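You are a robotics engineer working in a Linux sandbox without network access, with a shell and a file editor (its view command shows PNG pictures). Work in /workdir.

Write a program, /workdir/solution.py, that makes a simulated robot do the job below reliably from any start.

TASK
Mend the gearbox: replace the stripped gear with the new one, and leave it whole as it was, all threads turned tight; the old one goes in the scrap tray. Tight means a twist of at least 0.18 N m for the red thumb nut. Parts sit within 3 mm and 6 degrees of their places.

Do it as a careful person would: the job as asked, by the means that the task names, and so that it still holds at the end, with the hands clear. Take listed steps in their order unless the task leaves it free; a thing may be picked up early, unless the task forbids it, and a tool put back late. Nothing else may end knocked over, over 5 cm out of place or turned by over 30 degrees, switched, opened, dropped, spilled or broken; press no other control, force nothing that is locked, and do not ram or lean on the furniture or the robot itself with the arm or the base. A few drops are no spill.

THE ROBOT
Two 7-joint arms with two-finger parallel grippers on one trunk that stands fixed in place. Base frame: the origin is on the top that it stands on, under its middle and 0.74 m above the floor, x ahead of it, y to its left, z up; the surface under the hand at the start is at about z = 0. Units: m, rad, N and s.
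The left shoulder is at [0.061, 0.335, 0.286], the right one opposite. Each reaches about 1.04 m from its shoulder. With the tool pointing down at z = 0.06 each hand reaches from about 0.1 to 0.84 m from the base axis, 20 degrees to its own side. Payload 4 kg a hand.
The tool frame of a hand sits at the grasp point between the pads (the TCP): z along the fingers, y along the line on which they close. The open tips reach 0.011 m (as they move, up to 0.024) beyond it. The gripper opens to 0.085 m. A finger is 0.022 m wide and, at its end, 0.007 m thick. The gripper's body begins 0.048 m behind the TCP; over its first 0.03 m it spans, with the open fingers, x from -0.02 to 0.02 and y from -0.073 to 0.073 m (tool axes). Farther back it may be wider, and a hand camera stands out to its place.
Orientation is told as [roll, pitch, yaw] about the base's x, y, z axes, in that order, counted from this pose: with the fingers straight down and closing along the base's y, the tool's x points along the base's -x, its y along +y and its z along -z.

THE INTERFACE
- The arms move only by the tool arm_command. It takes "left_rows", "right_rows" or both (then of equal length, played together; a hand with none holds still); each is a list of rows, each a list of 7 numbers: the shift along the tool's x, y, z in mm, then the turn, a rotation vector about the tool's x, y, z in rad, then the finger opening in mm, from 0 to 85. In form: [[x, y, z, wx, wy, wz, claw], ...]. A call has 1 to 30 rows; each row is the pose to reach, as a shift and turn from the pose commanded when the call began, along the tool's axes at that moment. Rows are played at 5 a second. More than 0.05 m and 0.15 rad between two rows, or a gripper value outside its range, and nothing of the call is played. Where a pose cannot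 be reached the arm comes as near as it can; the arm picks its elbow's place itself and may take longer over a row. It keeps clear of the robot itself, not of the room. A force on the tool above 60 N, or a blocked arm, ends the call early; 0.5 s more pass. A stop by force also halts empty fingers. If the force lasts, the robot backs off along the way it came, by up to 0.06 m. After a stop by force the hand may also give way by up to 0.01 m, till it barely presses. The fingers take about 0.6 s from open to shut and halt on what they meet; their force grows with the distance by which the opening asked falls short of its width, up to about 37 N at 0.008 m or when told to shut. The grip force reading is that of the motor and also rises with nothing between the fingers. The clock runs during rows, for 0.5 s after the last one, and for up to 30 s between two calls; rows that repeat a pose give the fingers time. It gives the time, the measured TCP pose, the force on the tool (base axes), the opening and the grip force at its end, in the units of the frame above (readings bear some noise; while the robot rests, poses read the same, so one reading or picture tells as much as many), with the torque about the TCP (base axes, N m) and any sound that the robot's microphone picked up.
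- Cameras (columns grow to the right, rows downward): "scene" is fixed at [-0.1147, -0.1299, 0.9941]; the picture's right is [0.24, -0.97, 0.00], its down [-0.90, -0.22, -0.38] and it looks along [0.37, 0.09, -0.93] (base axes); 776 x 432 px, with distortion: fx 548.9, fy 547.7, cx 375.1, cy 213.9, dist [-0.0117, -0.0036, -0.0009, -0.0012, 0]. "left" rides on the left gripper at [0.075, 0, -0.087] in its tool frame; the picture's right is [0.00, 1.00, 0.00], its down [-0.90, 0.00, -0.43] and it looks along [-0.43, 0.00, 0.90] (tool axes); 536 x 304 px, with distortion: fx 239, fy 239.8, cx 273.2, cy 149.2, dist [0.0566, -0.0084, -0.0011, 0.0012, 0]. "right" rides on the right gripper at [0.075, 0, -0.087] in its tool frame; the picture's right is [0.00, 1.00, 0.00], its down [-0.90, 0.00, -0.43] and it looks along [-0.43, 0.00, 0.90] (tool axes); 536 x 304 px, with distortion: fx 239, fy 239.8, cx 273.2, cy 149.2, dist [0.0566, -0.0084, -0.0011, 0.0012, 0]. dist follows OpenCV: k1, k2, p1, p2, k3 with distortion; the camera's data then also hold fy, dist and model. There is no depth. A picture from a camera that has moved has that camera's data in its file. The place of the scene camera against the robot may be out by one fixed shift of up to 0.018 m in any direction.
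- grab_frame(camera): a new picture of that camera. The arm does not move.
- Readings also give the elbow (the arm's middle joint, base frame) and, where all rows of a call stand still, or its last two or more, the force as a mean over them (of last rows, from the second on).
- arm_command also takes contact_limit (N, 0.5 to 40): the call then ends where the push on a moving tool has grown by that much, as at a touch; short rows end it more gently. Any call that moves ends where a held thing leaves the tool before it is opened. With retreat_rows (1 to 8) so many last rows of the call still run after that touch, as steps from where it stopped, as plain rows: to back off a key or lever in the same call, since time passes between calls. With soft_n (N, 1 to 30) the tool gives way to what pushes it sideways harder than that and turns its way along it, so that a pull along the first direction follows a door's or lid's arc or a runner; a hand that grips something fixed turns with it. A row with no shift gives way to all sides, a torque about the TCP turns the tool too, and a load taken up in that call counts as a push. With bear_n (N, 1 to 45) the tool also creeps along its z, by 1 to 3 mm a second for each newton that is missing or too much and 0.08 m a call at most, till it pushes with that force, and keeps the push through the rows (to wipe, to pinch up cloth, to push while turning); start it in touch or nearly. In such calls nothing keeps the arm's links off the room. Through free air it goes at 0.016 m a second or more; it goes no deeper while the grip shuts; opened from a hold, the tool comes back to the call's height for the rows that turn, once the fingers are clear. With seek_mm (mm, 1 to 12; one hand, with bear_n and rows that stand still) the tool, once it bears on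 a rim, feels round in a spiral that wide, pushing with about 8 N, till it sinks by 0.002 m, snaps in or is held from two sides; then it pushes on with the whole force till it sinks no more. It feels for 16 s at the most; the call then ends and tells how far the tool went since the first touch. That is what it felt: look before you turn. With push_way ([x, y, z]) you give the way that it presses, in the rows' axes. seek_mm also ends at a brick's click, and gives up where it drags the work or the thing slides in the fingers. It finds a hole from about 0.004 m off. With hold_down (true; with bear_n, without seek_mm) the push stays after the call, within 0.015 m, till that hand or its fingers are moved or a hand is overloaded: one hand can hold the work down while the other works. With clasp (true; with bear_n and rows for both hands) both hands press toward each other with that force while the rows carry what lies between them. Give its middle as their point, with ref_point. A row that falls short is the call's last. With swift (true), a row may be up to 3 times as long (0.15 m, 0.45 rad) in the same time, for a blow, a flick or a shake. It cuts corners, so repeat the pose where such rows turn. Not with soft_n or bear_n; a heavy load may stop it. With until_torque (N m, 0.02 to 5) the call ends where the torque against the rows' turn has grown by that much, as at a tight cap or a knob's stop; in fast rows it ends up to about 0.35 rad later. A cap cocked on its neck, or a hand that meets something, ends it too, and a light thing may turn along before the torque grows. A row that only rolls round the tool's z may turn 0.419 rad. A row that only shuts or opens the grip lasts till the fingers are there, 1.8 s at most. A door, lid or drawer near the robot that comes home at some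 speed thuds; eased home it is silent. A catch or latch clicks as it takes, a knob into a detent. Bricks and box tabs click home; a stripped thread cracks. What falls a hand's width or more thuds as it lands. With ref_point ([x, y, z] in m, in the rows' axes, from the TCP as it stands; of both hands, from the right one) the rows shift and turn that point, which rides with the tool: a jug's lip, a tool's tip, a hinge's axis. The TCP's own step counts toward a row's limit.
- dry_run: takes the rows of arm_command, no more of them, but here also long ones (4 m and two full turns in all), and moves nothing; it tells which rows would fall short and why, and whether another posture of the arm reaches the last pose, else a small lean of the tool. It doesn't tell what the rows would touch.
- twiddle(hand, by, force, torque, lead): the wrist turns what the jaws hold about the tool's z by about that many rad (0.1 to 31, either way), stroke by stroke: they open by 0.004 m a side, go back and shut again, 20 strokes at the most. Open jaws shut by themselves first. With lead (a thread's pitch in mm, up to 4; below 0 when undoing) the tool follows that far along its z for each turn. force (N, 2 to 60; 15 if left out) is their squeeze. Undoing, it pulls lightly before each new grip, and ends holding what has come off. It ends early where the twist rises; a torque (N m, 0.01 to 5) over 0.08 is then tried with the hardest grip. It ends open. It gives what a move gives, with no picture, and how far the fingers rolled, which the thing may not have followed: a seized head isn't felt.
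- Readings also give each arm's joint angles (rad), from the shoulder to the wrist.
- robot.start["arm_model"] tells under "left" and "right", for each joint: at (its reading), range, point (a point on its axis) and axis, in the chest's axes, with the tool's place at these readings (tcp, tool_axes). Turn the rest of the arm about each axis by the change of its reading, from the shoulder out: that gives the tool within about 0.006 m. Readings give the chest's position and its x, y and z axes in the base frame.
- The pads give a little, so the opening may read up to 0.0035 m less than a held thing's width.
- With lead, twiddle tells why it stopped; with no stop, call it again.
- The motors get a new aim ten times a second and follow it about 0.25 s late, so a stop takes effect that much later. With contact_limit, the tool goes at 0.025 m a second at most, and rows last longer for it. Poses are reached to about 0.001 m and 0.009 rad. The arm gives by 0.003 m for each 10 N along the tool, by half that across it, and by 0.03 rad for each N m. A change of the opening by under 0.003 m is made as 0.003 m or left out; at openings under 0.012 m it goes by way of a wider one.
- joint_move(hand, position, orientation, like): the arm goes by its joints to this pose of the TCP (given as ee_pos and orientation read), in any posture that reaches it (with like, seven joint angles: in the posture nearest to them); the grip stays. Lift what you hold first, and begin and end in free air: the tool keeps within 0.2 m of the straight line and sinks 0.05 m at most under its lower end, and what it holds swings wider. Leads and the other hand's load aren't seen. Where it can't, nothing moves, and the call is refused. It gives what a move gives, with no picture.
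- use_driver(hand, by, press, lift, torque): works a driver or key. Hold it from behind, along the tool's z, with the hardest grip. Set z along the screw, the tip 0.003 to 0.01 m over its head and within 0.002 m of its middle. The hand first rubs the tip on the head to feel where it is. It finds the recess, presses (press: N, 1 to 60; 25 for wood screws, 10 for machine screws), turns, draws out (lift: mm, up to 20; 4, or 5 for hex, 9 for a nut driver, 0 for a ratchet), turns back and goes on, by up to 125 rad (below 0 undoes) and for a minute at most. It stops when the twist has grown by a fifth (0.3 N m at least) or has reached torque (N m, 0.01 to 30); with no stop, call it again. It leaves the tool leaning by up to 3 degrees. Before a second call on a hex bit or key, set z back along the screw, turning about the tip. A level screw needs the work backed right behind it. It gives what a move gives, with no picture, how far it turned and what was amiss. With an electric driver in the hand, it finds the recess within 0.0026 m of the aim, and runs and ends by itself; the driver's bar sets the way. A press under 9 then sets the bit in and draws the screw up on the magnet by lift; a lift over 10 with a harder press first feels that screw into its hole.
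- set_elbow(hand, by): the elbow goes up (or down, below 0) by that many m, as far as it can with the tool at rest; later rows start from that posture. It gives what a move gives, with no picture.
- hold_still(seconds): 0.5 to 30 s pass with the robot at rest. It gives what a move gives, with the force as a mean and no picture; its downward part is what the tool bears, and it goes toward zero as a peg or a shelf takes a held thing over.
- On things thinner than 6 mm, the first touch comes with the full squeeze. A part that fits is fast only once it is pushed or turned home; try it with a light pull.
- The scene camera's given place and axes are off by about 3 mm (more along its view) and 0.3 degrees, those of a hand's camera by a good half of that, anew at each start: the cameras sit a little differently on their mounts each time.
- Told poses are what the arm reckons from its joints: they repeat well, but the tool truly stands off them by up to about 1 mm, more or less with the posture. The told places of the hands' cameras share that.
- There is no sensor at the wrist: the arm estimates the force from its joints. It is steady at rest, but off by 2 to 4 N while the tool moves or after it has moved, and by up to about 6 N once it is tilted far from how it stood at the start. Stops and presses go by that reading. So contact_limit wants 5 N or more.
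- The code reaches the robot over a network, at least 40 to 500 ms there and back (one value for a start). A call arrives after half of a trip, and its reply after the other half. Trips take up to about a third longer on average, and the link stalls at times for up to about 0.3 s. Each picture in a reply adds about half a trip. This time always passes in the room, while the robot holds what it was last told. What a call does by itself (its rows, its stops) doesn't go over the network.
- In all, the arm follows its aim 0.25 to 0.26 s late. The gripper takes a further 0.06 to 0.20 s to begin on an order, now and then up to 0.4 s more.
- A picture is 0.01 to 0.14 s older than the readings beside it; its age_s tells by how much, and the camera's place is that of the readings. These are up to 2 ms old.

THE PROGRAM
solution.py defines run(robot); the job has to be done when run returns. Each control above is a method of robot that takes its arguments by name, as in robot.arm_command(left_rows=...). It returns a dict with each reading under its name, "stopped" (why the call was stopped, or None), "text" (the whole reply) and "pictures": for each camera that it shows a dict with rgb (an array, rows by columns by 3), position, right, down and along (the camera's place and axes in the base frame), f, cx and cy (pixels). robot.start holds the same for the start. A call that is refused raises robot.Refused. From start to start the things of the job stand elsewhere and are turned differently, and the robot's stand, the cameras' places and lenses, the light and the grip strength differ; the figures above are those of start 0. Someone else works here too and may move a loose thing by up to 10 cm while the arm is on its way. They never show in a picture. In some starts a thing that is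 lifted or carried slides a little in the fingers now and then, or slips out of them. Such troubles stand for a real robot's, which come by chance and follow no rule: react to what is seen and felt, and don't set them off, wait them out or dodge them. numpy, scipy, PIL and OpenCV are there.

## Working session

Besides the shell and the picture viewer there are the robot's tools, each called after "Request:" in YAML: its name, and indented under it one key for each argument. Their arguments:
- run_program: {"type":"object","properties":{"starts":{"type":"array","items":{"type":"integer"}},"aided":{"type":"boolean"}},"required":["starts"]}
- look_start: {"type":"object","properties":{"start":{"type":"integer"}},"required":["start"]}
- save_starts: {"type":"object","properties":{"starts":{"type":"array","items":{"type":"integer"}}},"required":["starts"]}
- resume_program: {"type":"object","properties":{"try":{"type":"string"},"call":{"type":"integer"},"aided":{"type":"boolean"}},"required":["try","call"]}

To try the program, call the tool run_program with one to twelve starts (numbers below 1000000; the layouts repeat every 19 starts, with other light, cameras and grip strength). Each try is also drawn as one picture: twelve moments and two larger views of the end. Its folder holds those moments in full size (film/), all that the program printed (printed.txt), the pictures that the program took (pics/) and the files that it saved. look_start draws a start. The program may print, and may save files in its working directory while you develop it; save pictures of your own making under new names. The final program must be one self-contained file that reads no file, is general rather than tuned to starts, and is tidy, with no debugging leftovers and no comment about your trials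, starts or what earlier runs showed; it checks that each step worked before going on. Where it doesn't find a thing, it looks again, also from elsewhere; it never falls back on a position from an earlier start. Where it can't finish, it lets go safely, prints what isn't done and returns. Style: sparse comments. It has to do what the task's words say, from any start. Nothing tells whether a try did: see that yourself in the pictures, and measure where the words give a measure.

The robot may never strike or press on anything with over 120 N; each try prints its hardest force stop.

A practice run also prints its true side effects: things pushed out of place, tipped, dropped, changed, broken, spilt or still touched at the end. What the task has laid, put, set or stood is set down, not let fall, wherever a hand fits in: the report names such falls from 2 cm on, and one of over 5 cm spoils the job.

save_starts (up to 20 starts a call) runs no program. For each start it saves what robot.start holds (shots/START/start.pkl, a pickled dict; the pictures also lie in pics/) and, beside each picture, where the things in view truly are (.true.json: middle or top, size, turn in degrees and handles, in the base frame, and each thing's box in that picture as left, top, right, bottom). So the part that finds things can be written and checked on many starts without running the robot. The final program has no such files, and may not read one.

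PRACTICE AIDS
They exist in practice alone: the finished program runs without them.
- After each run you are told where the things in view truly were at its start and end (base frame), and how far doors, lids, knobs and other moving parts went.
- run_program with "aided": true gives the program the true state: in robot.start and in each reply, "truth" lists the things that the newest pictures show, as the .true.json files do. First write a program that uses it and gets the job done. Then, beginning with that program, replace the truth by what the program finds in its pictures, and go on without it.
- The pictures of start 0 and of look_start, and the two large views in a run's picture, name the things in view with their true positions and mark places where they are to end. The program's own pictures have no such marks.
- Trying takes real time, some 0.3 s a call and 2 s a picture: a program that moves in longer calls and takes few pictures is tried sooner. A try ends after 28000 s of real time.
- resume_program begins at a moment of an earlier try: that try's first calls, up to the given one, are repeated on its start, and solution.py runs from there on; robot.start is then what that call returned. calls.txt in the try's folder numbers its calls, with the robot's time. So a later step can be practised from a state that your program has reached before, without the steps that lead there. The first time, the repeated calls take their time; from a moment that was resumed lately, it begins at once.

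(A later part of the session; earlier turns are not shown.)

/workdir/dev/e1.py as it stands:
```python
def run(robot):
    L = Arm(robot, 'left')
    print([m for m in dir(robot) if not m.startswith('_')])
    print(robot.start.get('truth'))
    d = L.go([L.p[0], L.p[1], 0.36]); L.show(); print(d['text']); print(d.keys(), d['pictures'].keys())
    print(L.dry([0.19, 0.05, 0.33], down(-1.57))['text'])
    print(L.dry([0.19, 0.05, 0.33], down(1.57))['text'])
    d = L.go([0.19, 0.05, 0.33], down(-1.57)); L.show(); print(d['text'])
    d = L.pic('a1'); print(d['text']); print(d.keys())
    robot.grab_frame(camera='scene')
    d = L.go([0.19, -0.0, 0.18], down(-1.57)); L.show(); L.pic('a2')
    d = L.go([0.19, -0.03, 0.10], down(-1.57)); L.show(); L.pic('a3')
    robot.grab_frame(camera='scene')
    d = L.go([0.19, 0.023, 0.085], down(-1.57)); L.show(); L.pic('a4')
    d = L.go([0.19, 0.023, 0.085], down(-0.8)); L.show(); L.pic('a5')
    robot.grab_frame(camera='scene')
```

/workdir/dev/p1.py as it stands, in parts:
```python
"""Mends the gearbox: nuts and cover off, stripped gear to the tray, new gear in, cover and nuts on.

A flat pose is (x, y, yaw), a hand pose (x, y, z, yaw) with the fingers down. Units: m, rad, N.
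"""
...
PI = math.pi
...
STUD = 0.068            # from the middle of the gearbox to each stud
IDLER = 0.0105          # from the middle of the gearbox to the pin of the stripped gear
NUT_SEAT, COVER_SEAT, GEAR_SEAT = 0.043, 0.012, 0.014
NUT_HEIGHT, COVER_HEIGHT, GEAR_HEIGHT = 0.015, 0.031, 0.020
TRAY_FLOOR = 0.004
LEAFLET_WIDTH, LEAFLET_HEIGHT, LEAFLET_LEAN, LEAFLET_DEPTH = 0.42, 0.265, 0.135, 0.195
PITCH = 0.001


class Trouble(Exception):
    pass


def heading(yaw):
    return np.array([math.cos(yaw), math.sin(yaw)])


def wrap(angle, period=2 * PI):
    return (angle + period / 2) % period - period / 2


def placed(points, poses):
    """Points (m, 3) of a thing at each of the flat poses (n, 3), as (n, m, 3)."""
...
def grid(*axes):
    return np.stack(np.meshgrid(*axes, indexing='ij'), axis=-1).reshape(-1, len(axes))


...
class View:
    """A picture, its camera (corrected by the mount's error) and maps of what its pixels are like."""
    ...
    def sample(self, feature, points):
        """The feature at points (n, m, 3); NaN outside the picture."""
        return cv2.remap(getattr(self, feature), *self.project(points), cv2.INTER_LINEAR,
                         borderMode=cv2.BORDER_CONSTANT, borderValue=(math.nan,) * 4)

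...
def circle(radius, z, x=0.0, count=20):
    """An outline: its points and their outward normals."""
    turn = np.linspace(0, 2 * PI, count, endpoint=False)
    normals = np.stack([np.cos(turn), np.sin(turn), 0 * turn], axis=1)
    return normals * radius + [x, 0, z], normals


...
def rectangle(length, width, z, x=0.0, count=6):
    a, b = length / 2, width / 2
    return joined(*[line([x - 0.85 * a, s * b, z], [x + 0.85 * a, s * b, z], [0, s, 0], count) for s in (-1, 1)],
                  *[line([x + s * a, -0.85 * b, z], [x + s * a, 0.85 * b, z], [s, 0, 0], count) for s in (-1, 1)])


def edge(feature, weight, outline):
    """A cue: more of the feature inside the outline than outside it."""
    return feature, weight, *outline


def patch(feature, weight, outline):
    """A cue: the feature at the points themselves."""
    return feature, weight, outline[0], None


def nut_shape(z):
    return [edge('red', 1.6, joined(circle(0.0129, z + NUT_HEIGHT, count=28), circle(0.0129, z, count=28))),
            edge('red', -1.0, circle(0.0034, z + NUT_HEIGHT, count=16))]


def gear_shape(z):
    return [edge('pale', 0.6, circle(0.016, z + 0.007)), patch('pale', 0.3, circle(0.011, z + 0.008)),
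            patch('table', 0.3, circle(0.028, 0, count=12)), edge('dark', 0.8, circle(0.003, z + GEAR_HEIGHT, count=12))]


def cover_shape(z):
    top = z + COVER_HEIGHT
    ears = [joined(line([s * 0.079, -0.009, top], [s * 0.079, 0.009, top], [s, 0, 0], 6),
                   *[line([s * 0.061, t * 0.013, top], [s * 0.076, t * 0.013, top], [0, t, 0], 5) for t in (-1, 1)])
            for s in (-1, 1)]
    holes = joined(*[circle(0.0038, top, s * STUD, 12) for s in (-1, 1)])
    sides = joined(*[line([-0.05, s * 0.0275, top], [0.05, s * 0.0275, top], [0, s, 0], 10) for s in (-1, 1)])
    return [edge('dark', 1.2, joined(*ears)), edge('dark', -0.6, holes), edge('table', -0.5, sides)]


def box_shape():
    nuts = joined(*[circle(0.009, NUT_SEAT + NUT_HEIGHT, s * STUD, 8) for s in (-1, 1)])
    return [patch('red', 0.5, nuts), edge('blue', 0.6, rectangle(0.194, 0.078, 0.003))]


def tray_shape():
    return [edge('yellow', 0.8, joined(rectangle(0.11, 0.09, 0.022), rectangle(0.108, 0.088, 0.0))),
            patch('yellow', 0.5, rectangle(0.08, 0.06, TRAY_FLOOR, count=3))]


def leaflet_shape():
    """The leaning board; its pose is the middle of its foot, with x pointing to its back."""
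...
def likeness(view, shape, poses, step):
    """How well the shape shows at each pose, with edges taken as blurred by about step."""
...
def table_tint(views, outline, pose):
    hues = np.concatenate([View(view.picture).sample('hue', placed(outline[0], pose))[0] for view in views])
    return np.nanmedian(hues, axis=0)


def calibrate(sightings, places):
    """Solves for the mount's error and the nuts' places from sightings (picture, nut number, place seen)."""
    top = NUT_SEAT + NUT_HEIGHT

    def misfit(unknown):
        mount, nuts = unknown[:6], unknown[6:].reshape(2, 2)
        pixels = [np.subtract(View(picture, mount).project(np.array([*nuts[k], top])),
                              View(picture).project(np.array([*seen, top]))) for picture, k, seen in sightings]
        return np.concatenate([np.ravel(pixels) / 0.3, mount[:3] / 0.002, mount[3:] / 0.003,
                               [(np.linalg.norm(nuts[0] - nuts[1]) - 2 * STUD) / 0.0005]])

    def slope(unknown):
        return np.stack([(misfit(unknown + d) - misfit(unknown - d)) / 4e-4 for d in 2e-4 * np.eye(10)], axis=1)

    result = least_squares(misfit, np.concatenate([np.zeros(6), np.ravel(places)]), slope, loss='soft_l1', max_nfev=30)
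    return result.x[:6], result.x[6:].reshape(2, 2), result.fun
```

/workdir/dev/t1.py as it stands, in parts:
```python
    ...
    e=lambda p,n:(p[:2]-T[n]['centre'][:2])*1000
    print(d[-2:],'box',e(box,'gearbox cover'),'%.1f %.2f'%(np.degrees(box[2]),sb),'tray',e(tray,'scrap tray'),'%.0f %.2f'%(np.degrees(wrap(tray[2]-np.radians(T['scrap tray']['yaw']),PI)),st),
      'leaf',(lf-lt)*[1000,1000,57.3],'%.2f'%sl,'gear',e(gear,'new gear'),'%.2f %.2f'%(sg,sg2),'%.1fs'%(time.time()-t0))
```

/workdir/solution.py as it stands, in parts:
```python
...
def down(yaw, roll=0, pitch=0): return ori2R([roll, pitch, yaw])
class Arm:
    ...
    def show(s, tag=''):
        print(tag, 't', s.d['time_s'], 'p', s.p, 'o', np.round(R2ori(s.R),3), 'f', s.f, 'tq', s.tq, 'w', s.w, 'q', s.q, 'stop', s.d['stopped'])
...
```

View /workdir/pics/t.png

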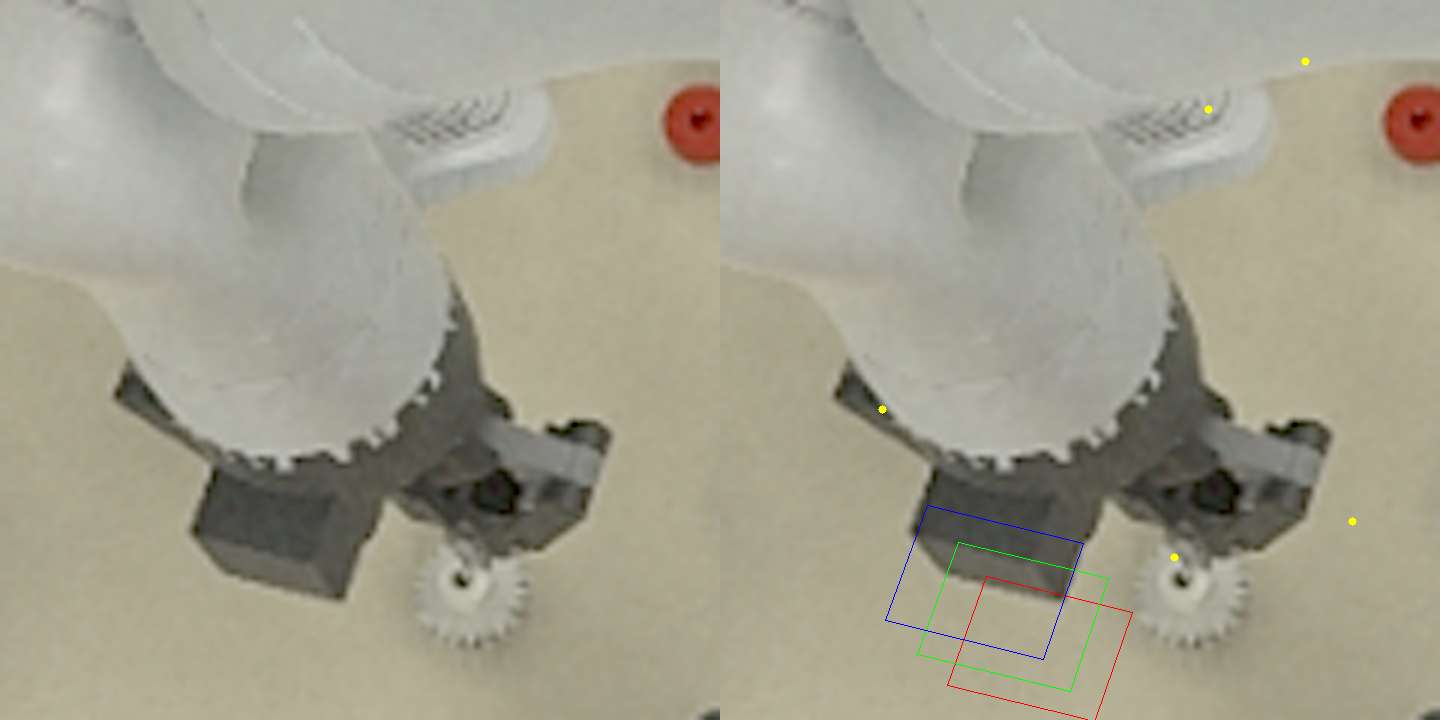

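```bash
cd /workdir; python3 - <<'E'
s=open('dev/p1.py').read()
s=s.replace("A flat pose is (x, y, yaw), a hand pose (x, y, z, yaw) with the fingers down. Units: m, rad, N.","A flat pose is (x, y, yaw); a hand pose is (x, y, yaw, z, tilt), the tilt being about the line on\nwhich the fingers close. Units: m, rad, N.")
s=s.replace("""class Trouble(Exception):
    pass
""",'''class Mishap(Exception):
    """A step went wrong and can be tried again."""


class Trouble(Exception):
    """The job cannot go on."""
''')
s=s.replace("def cover_shape(z):","""def bore_shape(z):
    return [edge('dark', 1.5, circle(0.003, z + GEAR_HEIGHT, count=16))]


def old_gear_shape(z):
    return [edge('brown', 0.6, circle(0.0165, z + 0.007)), patch('brown', 0.6, circle(0.0115, z + 0.008)),
            edge('dark', 0.5, circle(0.003, z + GEAR_HEIGHT, count=12))]


def cover_shape(z):""")
s=s.replace("return result.x[:6], result.x[6:].reshape(2, 2), result.fun","return result.x[:6], result.x[6:].reshape(2, 2)")
s=s.replace("PITCH = 0.001\n","""PITCH, THREAD_TURNS = 0.001, 6

TIP = 0.024             # fingertips beyond the TCP
WRIST = 0.31            # wrist behind the TCP
""")
open('dev/p1.py','w').write(s)
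E
cat > dev/p2.py <<'E'


# ---------------------------------------------------------------- moving

def up(height):
    return np.array([0, 0, 0, height, 0])


def tool_axes(roll, pitch, yaw):
    return Rotation.from_euler('xyz', [roll, pitch, yaw]).as_matrix() @ np.diag([-1.0, 1.0, -1.0])


class Arm:
    """One arm. Rows count from the commanded pose, so that pose is tracked here."""

    def __init__(self, robot, side):
        self.robot, self.side = robot, side
        self.sign = 1 if side == 'left' else -1
        self.shoulder = np.array([0.06, 0.335 * self.sign])
        self.yaw = self.tilt = 0.0
        self.read(robot.start)
        self.claw = min(self.width, 0.085)
        self.aim, self.axes, self.doubt = self.at, self.at_axes, 1.0

    @property
    def pose(self):
        return np.array([*self.aim[:2], self.yaw, self.aim[2], self.tilt])

    def read(self, reply):
        self.at = np.array(reply[self.side + '_ee_pos'])
        self.at_axes = tool_axes(*reply[self.side + '_orientation'])
        self.width = reply[self.side + '_gripper_width']

    def easy_yaw(self, xy):
        """The yaw at which the wrist is in the middle of its range."""
        offset = np.asarray(xy)[..., :2] - self.shoulder
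        return np.arctan2(offset[..., 1], offset[..., 0]) + PI

    def reaches(self, poses):
        lean = WRIST * np.sin(poses[..., 4:5])
        wrist = poses[..., :2] + lean * np.stack([np.cos(poses[..., 2]), np.sin(poses[..., 2])], axis=-1)
        radius = np.linalg.norm(wrist - self.shoulder, axis=-1)
        return (radius > 0.255) & (radius < 0.7) & (abs(poses[..., 2] - self.easy_yaw(wrist)) < 2.45)

    def play(self, rows, gripping=False, **options):
        """Plays rows; tells whether they ran to their end. gripping: the hand is held by something fixed."""
        rows = np.array(rows, float)
        reply = self.robot.arm_command(**{self.side + '_rows': rows.tolist()}, **options)
        self.aim = self.aim + self.axes @ rows[-1, :3] / 1000
        self.axes = self.axes @ Rotation.from_rotvec(rows[-1, 3:6]).as_matrix()
        self.read(reply)
        short = not gripping and 'bear_n' not in options and np.linalg.norm(self.at - self.aim) > 0.005
        if reply['stopped'] or short or 'bear_n' in options:
            trust, self.doubt = 1.0, 4.0
        elif gripping:
            trust = 0.0
        else:
            trust = self.doubt / (self.doubt + 1)
            self.doubt = trust + 0.06
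        self.aim = self.aim + trust * (self.at - self.aim)
        error = Rotation.from_matrix(self.at_axes @ self.axes.T).as_rotvec()
        self.axes = Rotation.from_rotvec(trust * error).as_matrix() @ self.axes
        self.yaw += wrap(math.atan2(-self.axes[1, 0], -self.axes[0, 0]) - self.yaw)
        return not (reply['stopped'] or short)

    def path(self, poses, step):
        path = [self.pose]
        for pose in poses:
            gap = pose - path[-1]
            count = math.ceil(max(1, np.linalg.norm(gap[[0, 1, 3]]) / step, np.linalg.norm(gap[[2, 4]]) / 0.13))
            path += list(np.linspace(path[-1], pose, count + 1)[1:])
        return path[1:]

    def rows(self, path):
        return [[*(self.axes.T @ (pose[[0, 1, 3]] - self.aim) * 1000),
                 *Rotation.from_matrix(self.axes.T @ tool_axes(0, pose[4], pose[2])).as_rotvec(), self.claw * 1000]
                for pose in path]

    def move(self, *poses, step=0.035, **options):
        path = self.path(poses, step)
        for first in range(0, len(path), 22):
            part = path[first:first + 22]
            done = self.play(self.rows(part), **options)
            self.tilt = part[-1][4] if done else math.asin(self.axes[2, 0])
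            if not done:
                return False
        return True

    def can_follow(self, poses):
        path = self.path(poses, 0.04)
        path = [path[i] for i in np.unique(np.linspace(0, len(path) - 1, 24).round().astype(int))]
        rows = np.array(self.rows(path), float).tolist()
        return 'short' not in self.robot.dry_run(**{self.side + '_rows': rows})['text']

    def height(self, z):
        return self.pose + up(z - self.aim[2])

    def grip(self, claw, gripping=False):
        self.claw = claw
        self.play([[0, 0, 0, 0, 0, 0, claw * 1000]] * 2, gripping)

    def roll(self, angle, rate=0.4, lead=0.0, about=(0.0, 0.0), **options):
        """Turns about the tool's z (above 0: clockwise from above) through the point about, following a thread."""
        count = math.ceil(abs(angle) / rate)
        rows = [[0, 0, 0, 0, 0, 0, self.claw * 1000]]
        for turn in np.linspace(0, angle, count + 1)[1:]:
            shift = np.array([*about, 0]) - Rotation.from_rotvec([0, 0, turn]).apply([*about, 0])
            rows.append([*(shift[:2] * 1000), lead * 1000 * turn / (2 * PI), 0, 0, turn, self.claw * 1000])
        return self.play(rows, **options)

    def lower(self, z, past=0.0, limit=8):
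        """Goes straight down to z, or up to past beyond it, until it touches; tells how far over z it ended."""
        goal, stopped_at = self.height(z - past), []
        while not self.move(goal, step=0.003, contact_limit=limit):
            stopped_at.append(self.at[2])
            if self.at[2] < z + 0.0015 or len(stopped_at) > 5 or (
                    len(stopped_at) > 1 and stopped_at[-2] - stopped_at[-1] < 0.001):
                break
        return self.at[2] - z

    def press(self, force, **options):
        self.play([[0, 0, 0, 0, 0, 0, self.claw * 1000]] * 3, bear_n=force, **options)

    def comes_up(self):
        """A light pull on what is gripped: tells whether it is loose, and eases off again if it is not."""
        before = self.at[2]
        self.play([[0, 0, -mm, 0, 0, 0, self.claw * 1000] for mm in (2.5, 5, 5)], gripping=True)
        if self.at[2] - before > 0.0025:
            return True
        self.play([[0, 0, 5, 0, 0, 0, self.claw * 1000]], gripping=True)
        return False

    def swing(self, x, y, yaw, z):
        """Goes high over the table to a pose, with the elbow up."""
        inward = self.aim[:2] - self.shoulder
        inward *= min(1, 0.4 / np.linalg.norm(inward))
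        self.move(self.height(max(self.aim[2], 0.33)), np.array([*(self.shoulder + inward), self.yaw, z, 0]))
        easy = self.easy_yaw([x, y])
        like = [self.sign * (PI - easy), 0.2, 0, 1.5, 0, 1.45, self.sign * (easy - yaw)]
        try:
            self.read(self.robot.joint_move(hand=self.side, position=[x, y, z], orientation=[0, 0, yaw],
                                            like=[float(q) for q in like]))
            self.aim, self.axes, self.doubt = self.at, self.at_axes, 1.0
            self.yaw = yaw + wrap(math.atan2(-self.axes[1, 0], -self.axes[0, 0]) - yaw)
        except self.robot.Refused:
            self.move(np.array([x, y, yaw, z, 0]))
        if np.linalg.norm(self.at - [x, y, z]) > 0.03:
            raise Trouble(f'the {self.side} arm cannot get into position')


# ---------------------------------------------------------------- keeping clear

def slab(x0, x1, half_width, z, spacing=0.011):
    counts = [math.ceil(size / spacing) + 1 for size in (x1 - x0, 2 * half_width)]
    return grid(np.linspace(x0, x1, counts[0]), np.linspace(-half_width, half_width, counts[1]), [z])


def hand_body(opening, tilt=0.0):
    """Points on the underside of the hand, from the TCP; the camera is on the -x side."""
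    half = opening / 2
    points = np.concatenate([
        slab(-0.011, 0.011, half + 0.008, -TIP), slab(-0.012, 0.012, half + 0.018, 0.006),
        slab(-0.019, 0.019, half + 0.034, 0.017, 0.014), slab(-0.02, 0.02, 0.064 + opening / 9, 0.04, 0.014),
        slab(-0.095, -0.05, 0.022, 0.066, 0.015), slab(0.045, 0.065, 0.02, 0.1, 0.02),
        slab(-0.085, -0.05, 0.047, 0.14, 0.025), *[circle(0.047, z, count=12)[0] for z in (0.078, 0.18, 0.28)]])
    return Rotation.from_rotvec([0, tilt, 0]).apply(points)


def block(pose, length, width, height, x=0.0):
    corners = grid([x - length / 2, x + length / 2], [-width / 2, width / 2], [0])[[0, 1, 3, 2]]
    return placed(corners, pose)[0, :, :2], height


def post(xy, radius, height):
    return circle(radius, 0)[0][:, :2] + xy[:2], height


class Bench:
    """What stands on the table, as named lists of (outline, height)."""
    CELL, CORNER, CELLS = 0.002, np.array([-0.25, -0.65]), (460, 580)
    MARGINS = (0.002, 0.005, 0.009, 0.014)

    def __init__(self):
        origin = np.zeros(3)
        self.blocks = {'robot': [post(origin, 0.046, 0.09), block(origin, 0.16, 0.056, 0.108),
                                 block(origin, 0.14, 0.05, 0.6, -0.04),
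                                 *[post(np.array([0.06, y]), 0.05, 0.34) for y in (-0.331, 0.331)]]}

    def heights(self, margin, ignore):
        heights = np.zeros(self.CELLS, np.float32)
        blocks = [each for name, some in self.blocks.items() if name not in ignore for each in some]
        for outline, height in sorted(blocks, key=lambda each: each[1]):
            cv2.fillConvexPoly(heights, ((outline - self.CORNER) / self.CELL)[:, ::-1].round().astype(np.int32), height)
        size = 2 * round(margin / self.CELL) + 1
        return cv2.dilate(heights, cv2.getStructuringElement(cv2.MORPH_ELLIPSE, (size, size)))

    def floor(self, poses, body, margin, ignore=()):
        """The lowest TCP height at each pose at which the body keeps the margin."""
        heights, floors = self.heights(margin, ignore), []
        for some in np.array_split(poses[:, :3], len(poses) // 2000 + 1):
            cell = ((placed(body, some)[..., :2] - self.CORNER) / self.CELL).round().astype(np.int32)
            under = heights[np.clip(cell[..., 0], 0, self.CELLS[0] - 1), np.clip(cell[..., 1], 0, self.CELLS[1] - 1)]
            floors.append((under - body[:, 2]).max(axis=1))
        return np.concatenate(floors)

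    def room(self, poses, body, ignore=()):
        """The widest margin that the body keeps at each hand pose; 0 if it would touch."""
        return np.max([margin * (self.floor(poses, body, margin, ignore) <= poses[:, 3] + 1e-4)
                       for margin in self.MARGINS], axis=0)

    def route(self, arm, goal, body, ignore=()):
        """Hand poses from over the arm's pose to over the goal, as low as is safe."""
        start = arm.pose

        def legs(vias, count):
            share = np.linspace(0, 1, count)[None, :, None]
            vias = vias[:, None]
            return np.concatenate([start + (vias - start) * share, (vias + (goal - vias) * share)[:, 1:]], axis=1)

        def profile(paths):
            flat = paths.reshape(-1, 5)
            ends = np.minimum(*[np.linalg.norm(flat[:, :3] * [1, 1, 0.07] - end[:3] * [1, 1, 0.07], axis=1)
                                for end in (start, goal)]) < 0.02
            need = np.where(ends, self.floor(flat, body, 0.002, ignore), self.floor(flat, body, 0.012, ignore))
            need = need.reshape(paths.shape[:2]) + 0.008
            need[:, 0], need[:, -1] = np.maximum(need[:, 0], start[3]), np.maximum(need[:, -1], goal[3])
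            return np.minimum(np.maximum.accumulate(need, axis=1), np.maximum.accumulate(need[:, ::-1], axis=1)[:, ::-1])

        middle = (start + goal) / 2
        vias = middle[None]
        if np.linalg.norm(goal[:2] - start[:2]) > 0.015:
            tilt = max(start[4], goal[4], key=abs)
            others = grid(np.arange(0.05, 0.42, 0.035), np.arange(-0.3, 0.24, 0.035),
                          [start[2], middle[2], goal[2]], [0], [tilt])
            vias = np.concatenate([vias, others[arm.reaches(others)]])
        paths = legs(vias, 10)
        length = np.linalg.norm(np.diff(paths[..., :2], axis=1), axis=2).sum(axis=1)
        cost = length + 4 * profile(paths).mean(axis=1) + 0.5 * (~arm.reaches(paths)).sum(axis=1)
        cost[0] -= 0.03
        via = vias[[np.argmin(cost)]]
        longest = max(np.linalg.norm((via[0] - end)[:3] * [1, 1, 0.16]) for end in (start, goal))
        path = legs(via, math.ceil(longest / 0.018) + 1)
        heights = np.pad(profile(path)[0], 1, 'edge')
        path[0, :, 3] = np.max([heights[:-2], heights[1:-1], heights[2:]], axis=0)
        return path[0]
E
cat > dev/p3.py <<'E'


# ---------------------------------------------------------------- the job

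class Part:
    """A loose part: its looks, its size, how it is gripped and where it stands."""

    def __init__(self, name, shape, sure, size, width, opening, grip_height, held_shape=None):
        self.name, self.shape, self.held_shape, self.sure = name, shape, held_shape or shape, sure
        self.length, self.breadth, self.height = size
        self.width, self.opening, self.grip_height = width, opening, grip_height
        self.round = self.length == self.breadth
        self.pose, self.base, self.fitted = np.zeros(3), 0.0, False

    def underside(self, grow=0.0):
        if self.round:
            return np.concatenate([circle(self.length / 2 + grow, 0, count=12)[0], circle(self.length / 5, 0, count=4)[0]])
        return slab(-self.length / 2 - grow, self.length / 2 + grow, self.breadth / 2 + grow, 0)

    def blocks(self):
        top = self.base + self.height
        return [post(self.pose, self.length / 2, top) if self.round else block(self.pose, self.length, self.breadth, top)]

    def offset(self, tilt=0.0, along=0.0):
        """The middle of its underside as seen from the TCP, in the hand's level axes."""
        tip = self.grip_height - TIP + 0.011 * abs(math.sin(tilt))
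        return np.array([along - TIP * math.sin(tilt), 0, -tip - TIP * math.cos(tilt)])


def hand_poses(places, base, offset, tilt):
    """Hand poses that put a part, held at offset, at the places (x, y, hand's yaw)."""
    places = np.atleast_2d(places)
    xy = placed(-offset[None], places)[:, 0, :2]
    return np.column_stack([xy, places[:, 2], np.full(len(xy), base - offset[2]), np.full(len(xy), tilt)])


class Job:
    SURVEY = [(0.2, 0.07, PI / 2), (0.2, -0.07, PI / 2), (0.2, -0.23, PI / 2)]
    SECOND_SURVEY = [(0.24, -0.2, 2.9), (0.24, 0.05, 2.9), (0.32, 0.14, 1.6), (0.26, 0.05, 0.3), (0.26, -0.2, 0.0)]

    def __init__(self, robot):
        self.robot, self.arm, self.bench = robot, Arm(robot, 'left'), Bench()
        self.mount, self.tint = np.zeros(6), None
        self.held, self.hold = None, np.zeros(3)
        self.nuts = [Part(name, nut_shape, 0.45, (0.026, 0.026, NUT_HEIGHT), 0.0256, 0.038, 0.0278)
                     for name in ('first nut', 'second nut')]
        self.cover = Part('cover', cover_shape, 0.45, (0.158, 0.055, COVER_HEIGHT), 0.0547, 0.07, 0.0305)
        gear = (0.036, 0.036, GEAR_HEIGHT), 0.015, 0.028, 0.0355, bore_shape
        self.new_gear = Part('new gear', gear_shape, 0.95, *gear)
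        self.old_gear = Part('stripped gear', old_gear_shape, 0.7, *gear)

    # ---- looking

    def look(self):
        return View(self.robot.grab_frame(camera='left')['pictures']['left'], self.mount, self.tint)

    def survey(self, places):
        self.arm.claw = 0.085 if self.held is None else self.arm.claw
        self.go(self.arm.height(0.33))
        views = []
        for place in places:
            self.arm.move(np.array([*place, 0.33, 0]))
            views.append(self.look())
        return views

    def note(self, part, pose, base, fitted=False):
        part.pose, part.base, part.fitted = np.array(pose[:3], float), base, fitted
        self.bench.blocks[part.name] = part.blocks()

    def note_tray(self, pose):
        self.tray = pose
        self.bench.blocks['tray'] = [block(pose, 0.11, 0.09, 0.023)]

    def open_table(self, part):
        """A test for places where the part could be standing, clear of all else."""
        def test(poses):
            return self.bench.floor(poses, np.zeros((1, 3)), 0.008, (part.name, 'kept free')) <= 0
        return test

    def find_things(self):
        self.arm.move(self.arm.height(max(self.arm.aim[2], 0.33)))
        Arm(self.robot, 'right').swing(0.22, -0.7, 1.6, 0.4)
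        self.arm.swing(0.2, 0.06, PI / 2, 0.38)
        pictures = []
        for places in (self.SURVEY, self.SECOND_SURVEY):
            pictures += [view.picture for view in self.survey(places)]
            missing = self.read_survey(pictures)
            if not missing:
                return
        raise Trouble(f'the {missing} is not to be seen')

    def read_survey(self, pictures):
        """Finds the things of the job in the pictures; gives the name of one that is missing."""
        views = [View(picture) for picture in pictures]
        self.box, score = fit(views, box_shape(), [0.2, -0.05, PI / 2], (0.15, 0.22), PI / 2, 0.009, 0.001)
        if score < 0.35:
            return 'gearbox'
        self.tint = table_tint(views, rectangle(0.23, 0.115, 0), self.box)
        self.views = views = [View(picture, tint=self.tint) for picture in pictures]
        self.bench.blocks['gearbox'] = [block(self.box, 0.196, 0.08, 0.06)]
        foot, score = fit(views, leaflet_shape(), [0.35, -0.05, 0], (0.2, 0.3), 0.6, 0.018, 0.002)
        if score > 0.45:
            self.bench.blocks['leaflet'] = [
                block(foot, LEAFLET_DEPTH - k * LEAFLET_LEAN + 0.004, LEAFLET_WIDTH + 0.012,
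                      (k + 0.04) * LEAFLET_HEIGHT + 0.004, (LEAFLET_DEPTH + k * LEAFLET_LEAN - 0.004) / 2)
                for k in np.arange(0, 1, 0.04)]
        tray, score = fit(views, tray_shape(), [0.18, -0.05, 0], (0.26, 0.38), PI / 2, 0.015, 0.002)
        if score < 0.4:
            return 'scrap tray'
        self.note_tray(tray)
        gear, score = fit(views, gear_shape(0), [0.2, -0.03, 0], (0.25, 0.35), 0, 0.003, 0.001,
                          self.open_table(self.new_gear))
        if score < self.new_gear.sure:
            return 'new gear'
        self.note(self.new_gear, gear, 0.0)
        return None

    def measure_gearbox(self):
        """Sights both nuts from close by, which also tells how the camera sits on the hand."""
        places = placed(np.array([[STUD, 0, 0], [-STUD, 0, 0]]), self.box)[0, :, :2]
        yaw = self.box[2] + PI * round((self.arm.easy_yaw(self.box) - 0.5 - self.box[2]) / PI)
        places = places[np.argsort(-places @ heading(yaw))]
        easy = self.arm.easy_yaw(places[0])
        self.arm.claw, sightings = 0.05, []
        for xy, turn, z, seen in [(self.box, yaw, 0.17, (0, 1)), (places[1], yaw, 0.1, (1,)), (self.box, yaw, 0.1, (1,)),
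                                  *[(places[0], easy + turn, 0.1, (0,)) for turn in (1.5, 0, -1.5)]]:
            self.travel(np.array([*xy[:2], turn, z, 0]))
            view = self.look()
            for k in seen:
                pose, score = fit([view], nut_shape(NUT_SEAT), [*places[k], 0], 0.012)
                if score > self.nuts[k].sure:
                    sightings.append((view.picture, k, pose[:2]))
        if len(sightings) < 5:
            raise Trouble('the nuts are not to be seen on the gearbox')
        self.mount, self.studs = calibrate(sightings, places)
        along = self.studs[0] - self.studs[1]
        self.box = np.array([*self.studs.mean(axis=0), yaw + wrap(math.atan2(along[1], along[0]) - yaw)])
        self.bench.blocks['gearbox'] = [block(self.box, 0.196, 0.08, 0.005), block(self.box, 0.16, 0.06, 0.013)]
        self.bench.blocks['studs'] = [post(stud, 0.008, 0.054) for stud in self.studs]
        self.bench.blocks['gears'] = [block(self.box, 0.102, 0.046, 0.037)]
        self.note(self.cover, self.box, COVER_SEAT, fitted=True)
        for nut, stud in zip(self.nuts, self.studs):
            self.note(nut, [*stud, 0], NUT_SEAT, fitted=True)

    def sight(self, part):
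        """Looks for the part about where it was last known to be."""
        pose, score = fit([self.look()], part.shape(part.base), part.pose, 0.02, 0 if part.round else 0.3, 0.002,
                          allowed=self.open_table(part) if part.base == 0 else None)
        if score > part.sure:
            self.note(part, pose, part.base)
        return score > part.sure

    def search(self, part):
        """Looks for a part that is not where it was, from ever farther away."""
        for places in (self.SURVEY, self.SECOND_SURVEY):
            views = self.survey(places)
            pose, score = fit(views, part.shape(0), [0.2, -0.03, part.pose[2]], (0.25, 0.35),
                              0 if part.round else PI / 2, 0.003 if part.round else 0.006, 0.001, self.open_table(part))
            if score > 0.7 * part.sure:
                return self.note(part, pose, 0.0)
        raise Trouble(f'the {part.name} is not to be seen')

    # ---- handling

    def body(self, opening, tilt):
        hand = hand_body(opening, tilt)
        return hand if self.held is None else np.concatenate([hand, self.held.underside() + self.hold])

    def check_hold(self):
        if self.held and self.arm.width < self.held.width - 0.004:
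            raise Mishap(f'the {self.held.name} slipped out')

    def go(self, *poses, **options):
        done = self.arm.move(*poses, **options)
        self.check_hold()
        if not done:
            raise Mishap('the hand did not get where it was sent')

    def way_to(self, goal):
        opening = max(self.arm.claw, self.arm.width)
        body = np.concatenate([self.body(opening, tilt) for tilt in {self.arm.tilt, goal[4]}])
        return self.bench.route(self.arm, goal, body, ('kept free',))

    def travel(self, goal):
        path = self.way_to(goal)
        if path[0, 3] - self.arm.aim[2] > 0.002:
            self.go(path[0], step=0.01 if self.held else 0.03)
        self.go(*path)
        if path[-1, 3] - goal[3] > 0.001:
            self.go(goal, step=0.02)

    def best(self, poses, cost, what):
        """The cheapest of the hand poses that the arm can get to."""
        tried = []
        for i in np.argsort(cost):
            if len(tried) > 25 or not np.isfinite(cost[i]):
                break
            if all(np.linalg.norm((poses[i] - pose) * [15, 15, 1, 0, 3]) > 0.25 for pose in tried):
                if self.arm.can_follow([*self.way_to(poses[i]), poses[i]]):
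                    return i
                tried.append(poses[i])
        raise Trouble(f'there is no room to {what}')

    def choose_grip(self, part, yaw=None):
        """A hand pose for gripping the part where it stands, and the part's offset in that grip."""
        easy = self.arm.easy_yaw(part.pose)
        ignore = (part.name, 'kept free', *(('gears', 'studs') if part.fitted else ()))
        if not part.round:
            yaws, slides = part.pose[2] + np.array([-2 * PI, 0, 2 * PI]), (0, 0.006, 0.012, 0.018)
        elif part.fitted:
            yaws, slides = self.box[2] + np.arange(-0.6, 0.61, 0.1), (0,)
        else:
            yaws, slides = easy + np.arange(-2.6, 2.61, 0.13), (0,)
        poses, offsets, cost = [], [], []
        for tilt in (0,) if part.fitted else (0, -0.13, 0.13, -0.26, 0.26, -0.39, 0.39, -0.52, 0.52):
            for slide in slides:
                offset = part.offset(tilt, slide)
                some = hand_poses(grid(part.pose[:1], part.pose[1:2], yaws), part.base, offset, tilt)
                room = self.bench.room(some, hand_body(part.opening, tilt), ignore)
                price = (0.15 * abs(some[:, 2] - (easy if yaw is None else yaw)) + 10 * slide - 60 * room
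                         + (room == 0) * 5 + (tilt != 0) * 0.7 + abs(tilt))
                poses.append(some)
                offsets += [offset] * len(some)
                cost.append(np.where(self.arm.reaches(some), price, np.inf))
        poses = np.concatenate(poses)
        i = self.best(poses, np.concatenate(cost), f'grip the {part.name}')
        return poses[i], offsets[i]

    def pick(self, part, yaw=None):
        arm = self.arm
        for _ in range(6):
            arm.claw = part.opening
            pose, offset = self.choose_grip(part, yaw)
            self.travel(pose + up(0.045))
            if not part.fitted:
                expected = part.pose
                if not self.sight(part):
                    self.search(part)
                    continue
                if np.linalg.norm((part.pose - expected) * [1, 1, 0.07]) > 0.008:
                    continue
                turn = pose[2] if part.round else pose[2] + wrap(part.pose[2] - pose[2])
                pose = hand_poses([*part.pose[:2], turn], part.base, offset, pose[4])[0]
            self.go(pose + up(0.018))
            if arm.lower(pose[3], limit=10) < 0.003:
                arm.grip(0, gripping=part.fitted)
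                if abs(arm.width - part.width) < 0.0025:
                    self.held, self.hold = part, offset
                    del self.bench.blocks[part.name]
                    return
                arm.grip(part.opening)
            self.go(pose + up(0.03))
        raise Trouble(f'the {part.name} cannot be gripped')

    def pick_upright(self, part, yaw=None):
        """Grips the part with the fingers straight down, moving it first if there is no room for that."""
        self.pick(part, yaw)
        for _ in range(2):
            if self.arm.tilt:
                self.put_aside(part)
                self.pick(part, yaw)
        if self.arm.tilt:
            raise Trouble(f'the {part.name} cannot be gripped from above')

    def bare(self, points, places):
        """Whether the table was seen to be empty under the points at each place."""
        seen = np.nan_to_num([view.sample('table', placed(points, places)) for view in self.views]).max(axis=0)
        return (seen > 0.4).mean(axis=1) > 0.95

    def free_place(self, part, offset, tilt):
        """A place (x, y, hand's yaw) on the table for the part, with room for the hand to take it again."""
        places = grid(np.arange(0.1, 0.43, 0.015), np.arange(-0.34, 0.27, 0.015), np.arange(0, 4.3, PI / 12))
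        strain = abs(places[:, 2] - self.arm.easy_yaw(places))
        upright = hand_poses(places, 0, part.offset(), 0)
        keep = (strain < 1.2) & self.arm.reaches(upright) & self.arm.reaches(hand_poses(places, 0, offset, tilt))
        keep &= np.linalg.norm(places[:, :2] - self.arm.shoulder, axis=1) > 0.27
        keep &= self.bench.floor(places, part.underside(), 0.012) <= 0
        places, strain = places[keep], strain[keep]
        poses = hand_poses(places, 0, offset, tilt)
        room = np.minimum(self.bench.room(poses, hand_body(part.opening, tilt)),
                          self.bench.room(upright[keep], hand_body(part.opening)))
        cost = (np.linalg.norm(places[:, :2] - self.box[:2], axis=1) + 0.03 * strain - 20 * room
                + 0.3 * ~self.bare(part.underside(0.005), places))
        return places[self.best(poses, np.where(room > 0.004, cost, np.inf), f'put the {part.name} down')]

    def let_go(self, place, base, fitted=False):
        part, self.held = self.held, None
        self.arm.grip(part.opening)
        self.note(part, place, base, fitted)

    def put_down(self, place, base):
        pose = hand_poses(place, base, self.hold, self.arm.tilt)[0]
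        self.travel(pose + up(0.012))
        left = self.arm.lower(pose[3], past=0.006, limit=6)
        self.check_hold()
        if left > 0.007:
            raise Mishap(f'something is in the way of the {self.held.name}')
        self.let_go(place, base)

    def put_aside(self, part, place=None):
        self.put_down(self.free_place(part, self.hold, self.arm.tilt) if place is None else place, 0.0)

    def hold_over(self, place, base, gap):
        """Brings the held part to gap over its seat, by how it is seen to lie in the fingers; gives the seated pose."""
        part, arm = self.held, self.arm
        self.travel(hand_poses(place, base + gap + 0.006, self.hold, 0)[0])
        hand = np.array([*arm.at[:2], math.atan2(-arm.at_axes[1, 0], -arm.at_axes[0, 0])])
        guess = [*placed(self.hold[None], hand)[0, 0, :2], hand[2]]
        pose, score = fit([self.look()], part.held_shape(arm.at[2] + self.hold[2]), guess, 0.007, 0, 0.001)
        if score > 0.25:
            self.hold = np.array([(pose - hand)[:2] @ heading(hand[2]), 0, self.hold[2]])
        seated = hand_poses(place, base, self.hold, 0)[0]
        self.go(seated + up(gap))
        return seated

    def slide_on(self, seated, slack):
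        """Lowers the held part over its pin or studs till within slack of the seated height."""
        arm = self.arm
        if arm.lower(seated[3], past=0.003) > slack:
            self.check_hold()
            arm.press(8, seek_mm=3)
        self.check_hold()
        if arm.at[2] - seated[3] > slack:
            raise Mishap(f'the {self.held.name} does not go on')

    def insist(self, part, step):
        """Runs a step, and after a mishap gets hold of the part afresh and runs it again."""
        for _ in range(6):
            try:
                return step()
            except Mishap as mishap:
                print(f'{mishap}; trying again')
                self.recover(part)
        raise Trouble(f'the {part.name} keeps going wrong')

    def recover(self, part):
        if self.held and self.arm.width > part.width - 0.004:
            self.go(self.arm.pose + up(0.02), step=0.005)
            self.put_aside(part)
        elif self.held:
            self.held = None
            self.search(part)

    # ---- the threads

    def stroke_start(self, stud, z, turn):
        return np.array([*stud, self.arm.easy_yaw(stud) - 0.2 + turn, z, 0])

    def unscrew(self, nut, stud):
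        arm, z = self.arm, NUT_SEAT + nut.grip_height
        arm.claw = nut.opening
        self.travel(self.stroke_start(stud, z + 0.022, -1.5))
        if arm.lower(z, limit=10) > 0.003:
            raise Mishap('the fingers do not get round the nut')
        for stroke in range(1, 30):
            arm.grip(0, gripping=True)
            if abs(arm.width - nut.width) > 0.003:
                raise Trouble(f'the {nut.name} is not where it was seen')
            arm.roll(-3.0, lead=PITCH, gripping=True)
            if stroke > 8 and arm.comes_up():
                self.held, self.hold = nut, nut.offset()
                del self.bench.blocks[nut.name]
                return
            arm.claw = nut.opening
            arm.roll(3.0)
            self.go(self.stroke_start(stud, z + PITCH * min(stroke * 3.0 / (2 * PI), THREAD_TURNS), -1.5))
        raise Trouble(f'the {nut.name} does not come off')

    def start_nut(self, nut, stud):
        arm, mouth = self.arm, NUT_SEAT + THREAD_TURNS * PITCH
        start = self.stroke_start(stud, 0, 1.0)
        self.pick_upright(nut)
        self.slide_on(self.hold_over(start[:3], mouth, 0.008), 0.0018)
        yaw = arm.yaw
        arm.press(5)
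        arm.roll(2.4, rate=0.2 if abs(self.hold[0]) < 0.0001 else 0.14, about=(-self.hold[0], 0), bear_n=4)
        if arm.comes_up():
            raise Mishap(f'the {nut.name} does not take the thread')
        turned = yaw - arm.yaw
        self.let_go([*stud, 0], mouth, fitted=True)
        return turned

    def tighten(self, nut, stud, turned):
        arm, stops = self.arm, 0
        while stops < 2:
            turns = turned / (2 * PI)
            if turns > THREAD_TURNS + 3:
                break
            z = NUT_SEAT + nut.grip_height + PITCH * max(THREAD_TURNS - turns, 0)
            start = self.stroke_start(stud, z, 1.5)
            arm.claw = nut.opening
            arm.roll(arm.yaw - start[2])
            self.go(start)
            running = turns < THREAD_TURNS - 1
            arm.grip(nut.width - 0.005 if running else 0, gripping=True)
            if abs(arm.width - nut.width) > 0.003:
                raise Trouble(f'the {nut.name} has left its stud')
            ran = arm.roll(3.0 if running else 2.8, 0.4 if running else 0.1, PITCH, gripping=True, until_torque=0.3)
            step = start[2] - arm.yaw
            turned += step
            stops = 0 if ran else stops + 1 if step < 1.2 else 1
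        arm.grip(nut.opening)
        self.note(nut, [*stud, 0], NUT_SEAT, fitted=True)
        if turned < (THREAD_TURNS - 0.7) * 2 * PI:
            raise Trouble(f'the {nut.name} binds before it is down')

    # ---- the steps

    def take_nuts_off(self):
        self.cover_place = self.free_place(self.cover, self.cover.offset(0, 0.009), 0)
        self.bench.blocks['kept free'] = [block(self.cover_place, 0.16, 0.09, 0.031)]
        for nut, stud in zip(self.nuts, self.studs):
            def step():
                self.unscrew(nut, stud) if nut.fitted else self.pick(nut)
                self.go(self.arm.pose + up(0.008), step=0.004)
                self.put_aside(nut)
            self.insist(nut, step)
        del self.bench.blocks['kept free']

    def take_cover_off(self):
        def step():
            self.pick(self.cover)
            self.go(self.arm.pose + up(0.03), step=0.004)
            self.put_aside(self.cover)
        self.insist(self.cover, step)

    def find_pin(self):
        self.arm.claw = self.old_gear.opening
        self.travel(np.array([*(self.box[:2] + 0.02 * heading(self.box[2])), self.box[2], 0.1, 0]))
        sides = np.array([[*(self.box[:2] + s * IDLER * heading(self.box[2])), 0] for s in (1, -1)])
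        scores = likeness(self.look(), self.old_gear.shape(GEAR_SEAT)[:2], sides, 0.002)
        if scores.max() < 0.25:
            raise Trouble('the stripped gear is not to be seen')
        self.pin = sides[np.argmax(scores), :2]
        self.note(self.old_gear, [*self.pin, 0], GEAR_SEAT, fitted=True)

    def sight_tray(self):
        pose, score = fit([self.look()], tray_shape(), self.tray, 0.12, PI / 2, 0.012, 0.001)
        if score > 0.5:
            self.note_tray(pose)
        return score > 0.5

    def tray_place(self):
        spots = placed(grid([-0.02, -0.01, 0, 0.01, 0.02], [-0.012, 0, 0.012], [0]), self.tray)[0, :, :2]
        easy = self.arm.easy_yaw(self.tray)
        places = np.array([[*spot, easy + turn] for spot in spots for turn in np.arange(-2.3, 2.31, 0.23)])
        poses = hand_poses(places, TRAY_FLOOR, self.hold, self.arm.tilt)
        room = self.bench.room(poses, hand_body(self.old_gear.opening, self.arm.tilt), ('tray',))
        cost = 10 * np.linalg.norm(places[:, :2] - self.tray[:2], axis=1) + 0.1 * abs(places[:, 2] - easy) - 60 * room
        cost = np.where(self.arm.reaches(poses), cost + 5 * (room == 0), np.inf)
        return places[self.best(poses, cost, 'reach the tray')]

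    def scrap_old_gear(self):
        gear = self.old_gear

        def step():
            self.pick(gear, self.box[2])
            self.go(self.arm.pose + up(0.028), step=0.004)
            for _ in range(4):
                place, expected = self.tray_place(), self.tray
                self.travel(hand_poses(place, 0.06, self.hold, self.arm.tilt)[0])
                if not self.sight_tray():
                    raise Trouble('the scrap tray is not to be seen')
                if np.linalg.norm(self.tray[:2] - expected[:2]) < 0.008:
                    break
            self.go(hand_poses(place, TRAY_FLOOR + 0.012, self.hold, self.arm.tilt)[0], step=0.02)
            left = self.arm.lower(TRAY_FLOOR - self.hold[2], past=0.006, limit=6)
            self.check_hold()
            if left > 0.007:
                raise Mishap('something is in the way in the tray')
            self.let_go(place, TRAY_FLOOR)
        self.find_pin()
        self.insist(gear, step)

    def fit_new_gear(self):
        gear, arm = self.new_gear, self.arm

        def step():
            self.pick_upright(gear)
            yaws = self.box[2] + np.arange(-0.6, 0.61, 0.05)
            poses = hand_poses(grid(self.pin[:1], self.pin[1:], yaws), GEAR_SEAT, self.hold, 0)
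            room = self.bench.room(poses, hand_body(gear.opening), ('gears', 'studs'))
            room = np.convolve(room, np.ones(5) / 5, 'same')
            yaw = yaws[np.argmax(room - 0.002 * abs(yaws - self.box[2]))]
            seated = self.hold_over([*self.pin, yaw], GEAR_SEAT, 0.026)
            self.slide_on(seated, 0.011)
            for turn in (0.08, -0.16, 0.22, -0.28, 0.28, -0.28, 0.28, -0.28):
                if arm.at[2] - seated[3] < 0.0015:
                    break
                arm.roll(turn, 0.025, about=(-self.hold[0], 0), bear_n=5)
            else:
                raise Mishap('the teeth do not mesh')
            self.let_go([*self.pin, 0], GEAR_SEAT, fitted=True)
        self.insist(gear, step)

    def put_cover_on(self):
        def step():
            self.pick_upright(self.cover)
            self.slide_on(self.hold_over(self.box, COVER_SEAT, 0.044), 0.002)
            self.let_go(self.box, COVER_SEAT, fitted=True)
        self.insist(self.cover, step)

    def put_nuts_on(self):
        for nut, stud in zip(self.nuts, self.studs):
            self.tighten(nut, stud, self.insist(nut, lambda: self.start_nut(nut, stud)))

    def stand_back(self):
        """Sets down whatever is held, and raises the hand clear."""
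        if self.held and self.arm.width > self.held.width - 0.004:
            try:
                self.put_aside(self.held)
            except (Mishap, Trouble):
                self.arm.lower(-self.hold[2], past=0.006)
        self.held = None
        self.arm.grip(min(max(self.arm.width + 0.012, self.arm.claw), 0.085))
        self.arm.move(self.arm.height(max(self.arm.aim[2], 0.33)))
        self.arm.move(np.array([0.24, 0.06, 2.0, 0.35, 0]))


def run(robot):
    job = Job(robot)
    steps = [('finding the parts', job.find_things), ('measuring the gearbox', job.measure_gearbox),
             ('taking the nuts off', job.take_nuts_off), ('taking the cover off', job.take_cover_off),
             ('putting the stripped gear in the tray', job.scrap_old_gear), ('fitting the new gear', job.fit_new_gear),
             ('putting the cover on', job.put_cover_on), ('tightening the nuts', job.put_nuts_on)]
    try:
        while steps:
            steps[0][1]()
            steps.pop(0)
        print('The gearbox is mended.')
    except (Mishap, Trouble, robot.Refused) as error:
        print(f'Stopped: {error}. Not done: {", ".join(name for name, _ in steps)}.')
    job.stand_back()
E
cat > dev/wrap.py <<'E'


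# ---- development logging only
import time as _time, pickle as _pickle
np.set_printoptions(suppress=True, precision=4, linewidth=220)
_LOG = open('log.txt', 'w')
_S = {'t': 0, 'truth': [], 'n': 0, 'elbow': -1, 'reply': None}
def _log(*a):
    print('[%d %.0f]' % (_S['n'], _S['t']), *a, file=_LOG, flush=True)
def _truth(*keys):
    return [(t['name'][:7], t['centre'], t.get('yaw'), t.get('tilt')) for t in _S['truth'] if 'centre' in t and any(k in t['name'] for k in keys)]
class _Robot:
    def __init__(s, r): s._r = r; s.start = r.start; s.Refused = r.Refused
    def __getattr__(s, name):
        f = getattr(s._r, name)
        def g(**kw):
            _S['n'] += 1
            try: d = f(**kw)
            except s.Refused as e:
                _log('REFUSED', name, e); raise
            if 'time_s' in d: _S['t'] = d['time_s']
            if name == 'grab_frame': _S['truth'] = d.get('truth', [])
            if name == 'dry_run' and 'every row' not in d['text']: _log('dry:', d['text'][:200].replace('\n', ' | '))
            if 'left_elbow' in d: _S['elbow'] = max(_S['elbow'], d['left_elbow'][1]); _S['reply'] = d
            if name == 'arm_command':
                ex = ' | '.join(l for l in d['text'].split('\n') if not l.startswith(('right_', 'chest', 'left_', 'time_s', 'truth', 'head')))
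                opts = {k: v for k, v in kw.items() if not k.endswith('rows')}
                if ex or opts: _log('  cmd', opts, d['left_ee_pos'], d['left_orientation'][2], 'f', d['left_contact_force'], 'tz', d['left_ft_torque'][2], 'w', d['left_gripper_width'], ex[:130])
            return d
        return g
def _wrap(cls, name, show=None):
    f = getattr(cls, name)
    def g(self, *a, **k):
        t = _time.process_time()
        r = f(self, *a, **k)
        _log(name, *[getattr(x, 'name', x) for x in a if not callable(x) and np.size(x) < 8], '->', r if np.size(r) < 8 else '', show(self) if show else '', 'cpu %.1f' % (_time.process_time() - t))
        return r
    setattr(cls, name, g)
_fit = fit
def fit(views, shape, guess, span, *a, **k):
    p, s = _fit(views, shape, guess, span, *a, **k)
    near = [(n, np.round((p[:2] - c[:2]) * 1000, 1).tolist(), c[2], y, tl) for n, c, y, tl in _truth('gear', 'nut', 'tray') if np.linalg.norm(p[:2] - c[:2]) < 0.009]
    _log('  fit', shape[0][0], 'z %.4f' % shape[0][2][0, 2], p, 'score %.2f' % s, 'moved', np.round((p - guess)[:2] * 1000, 1), near)
    return p, s
for _n in ('free_place', 'tray_place', 'put_down', 'search', 'unscrew', 'start_nut', 'slide_on', 'recover', 'find_pin'):
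    _wrap(Job, _n)
_wrap(Job, 'measure_gearbox', lambda j: (j.mount * 1000, j.studs.ravel(), j.box))
_wrap(Job, 'pick', lambda j: (j.arm.pose, j.arm.width))
_wrap(Job, 'hold_over', lambda j: j.hold)
def _after(j):
    if 'truth' in j.robot.start: j.look(); return _truth('nut', 'new', 'cover', 'stripped')
_wrap(Job, 'tighten', _after)
_wrap(Job, 'let_go', _after)
_wrap(Arm, 'comes_up')
_way = Job.travel
def _travel(self, goal):
    _S['top'] = 0; _way(self, goal); _log('travel', goal, 'top %.3f' % _S['top'], 'elbow', _S['reply']['left_elbow'])
Job.travel = _travel
_go = Job.go
def _go2(self, *poses, **k):
    _S['top'] = max([_S.get('top', 0)] + [p[3] for p in poses]); _go(self, *poses, **k)
Job.go = _go2
_run = run
def run(robot):
    _run(_Robot(robot))
    print('elbow y max', _S['elbow'], 'cpu %.0f' % _time.process_time())
E
cat > dev/mk.sh <<'E'
#!/bin/bash
cd /workdir
cat dev/p1.py dev/p2.py dev/p3.py > dev/prog.py
if [ "$1" = final ]; then cp dev/prog.py solution.py; else cat dev/prog.py dev/wrap.py $1 > solution.py; fi
python3 -m py_compile solution.py && wc -l dev/prog.py
E
chmod +x dev/mk.sh; dev/mk.sh
```

```text
1049 dev/prog.py
```

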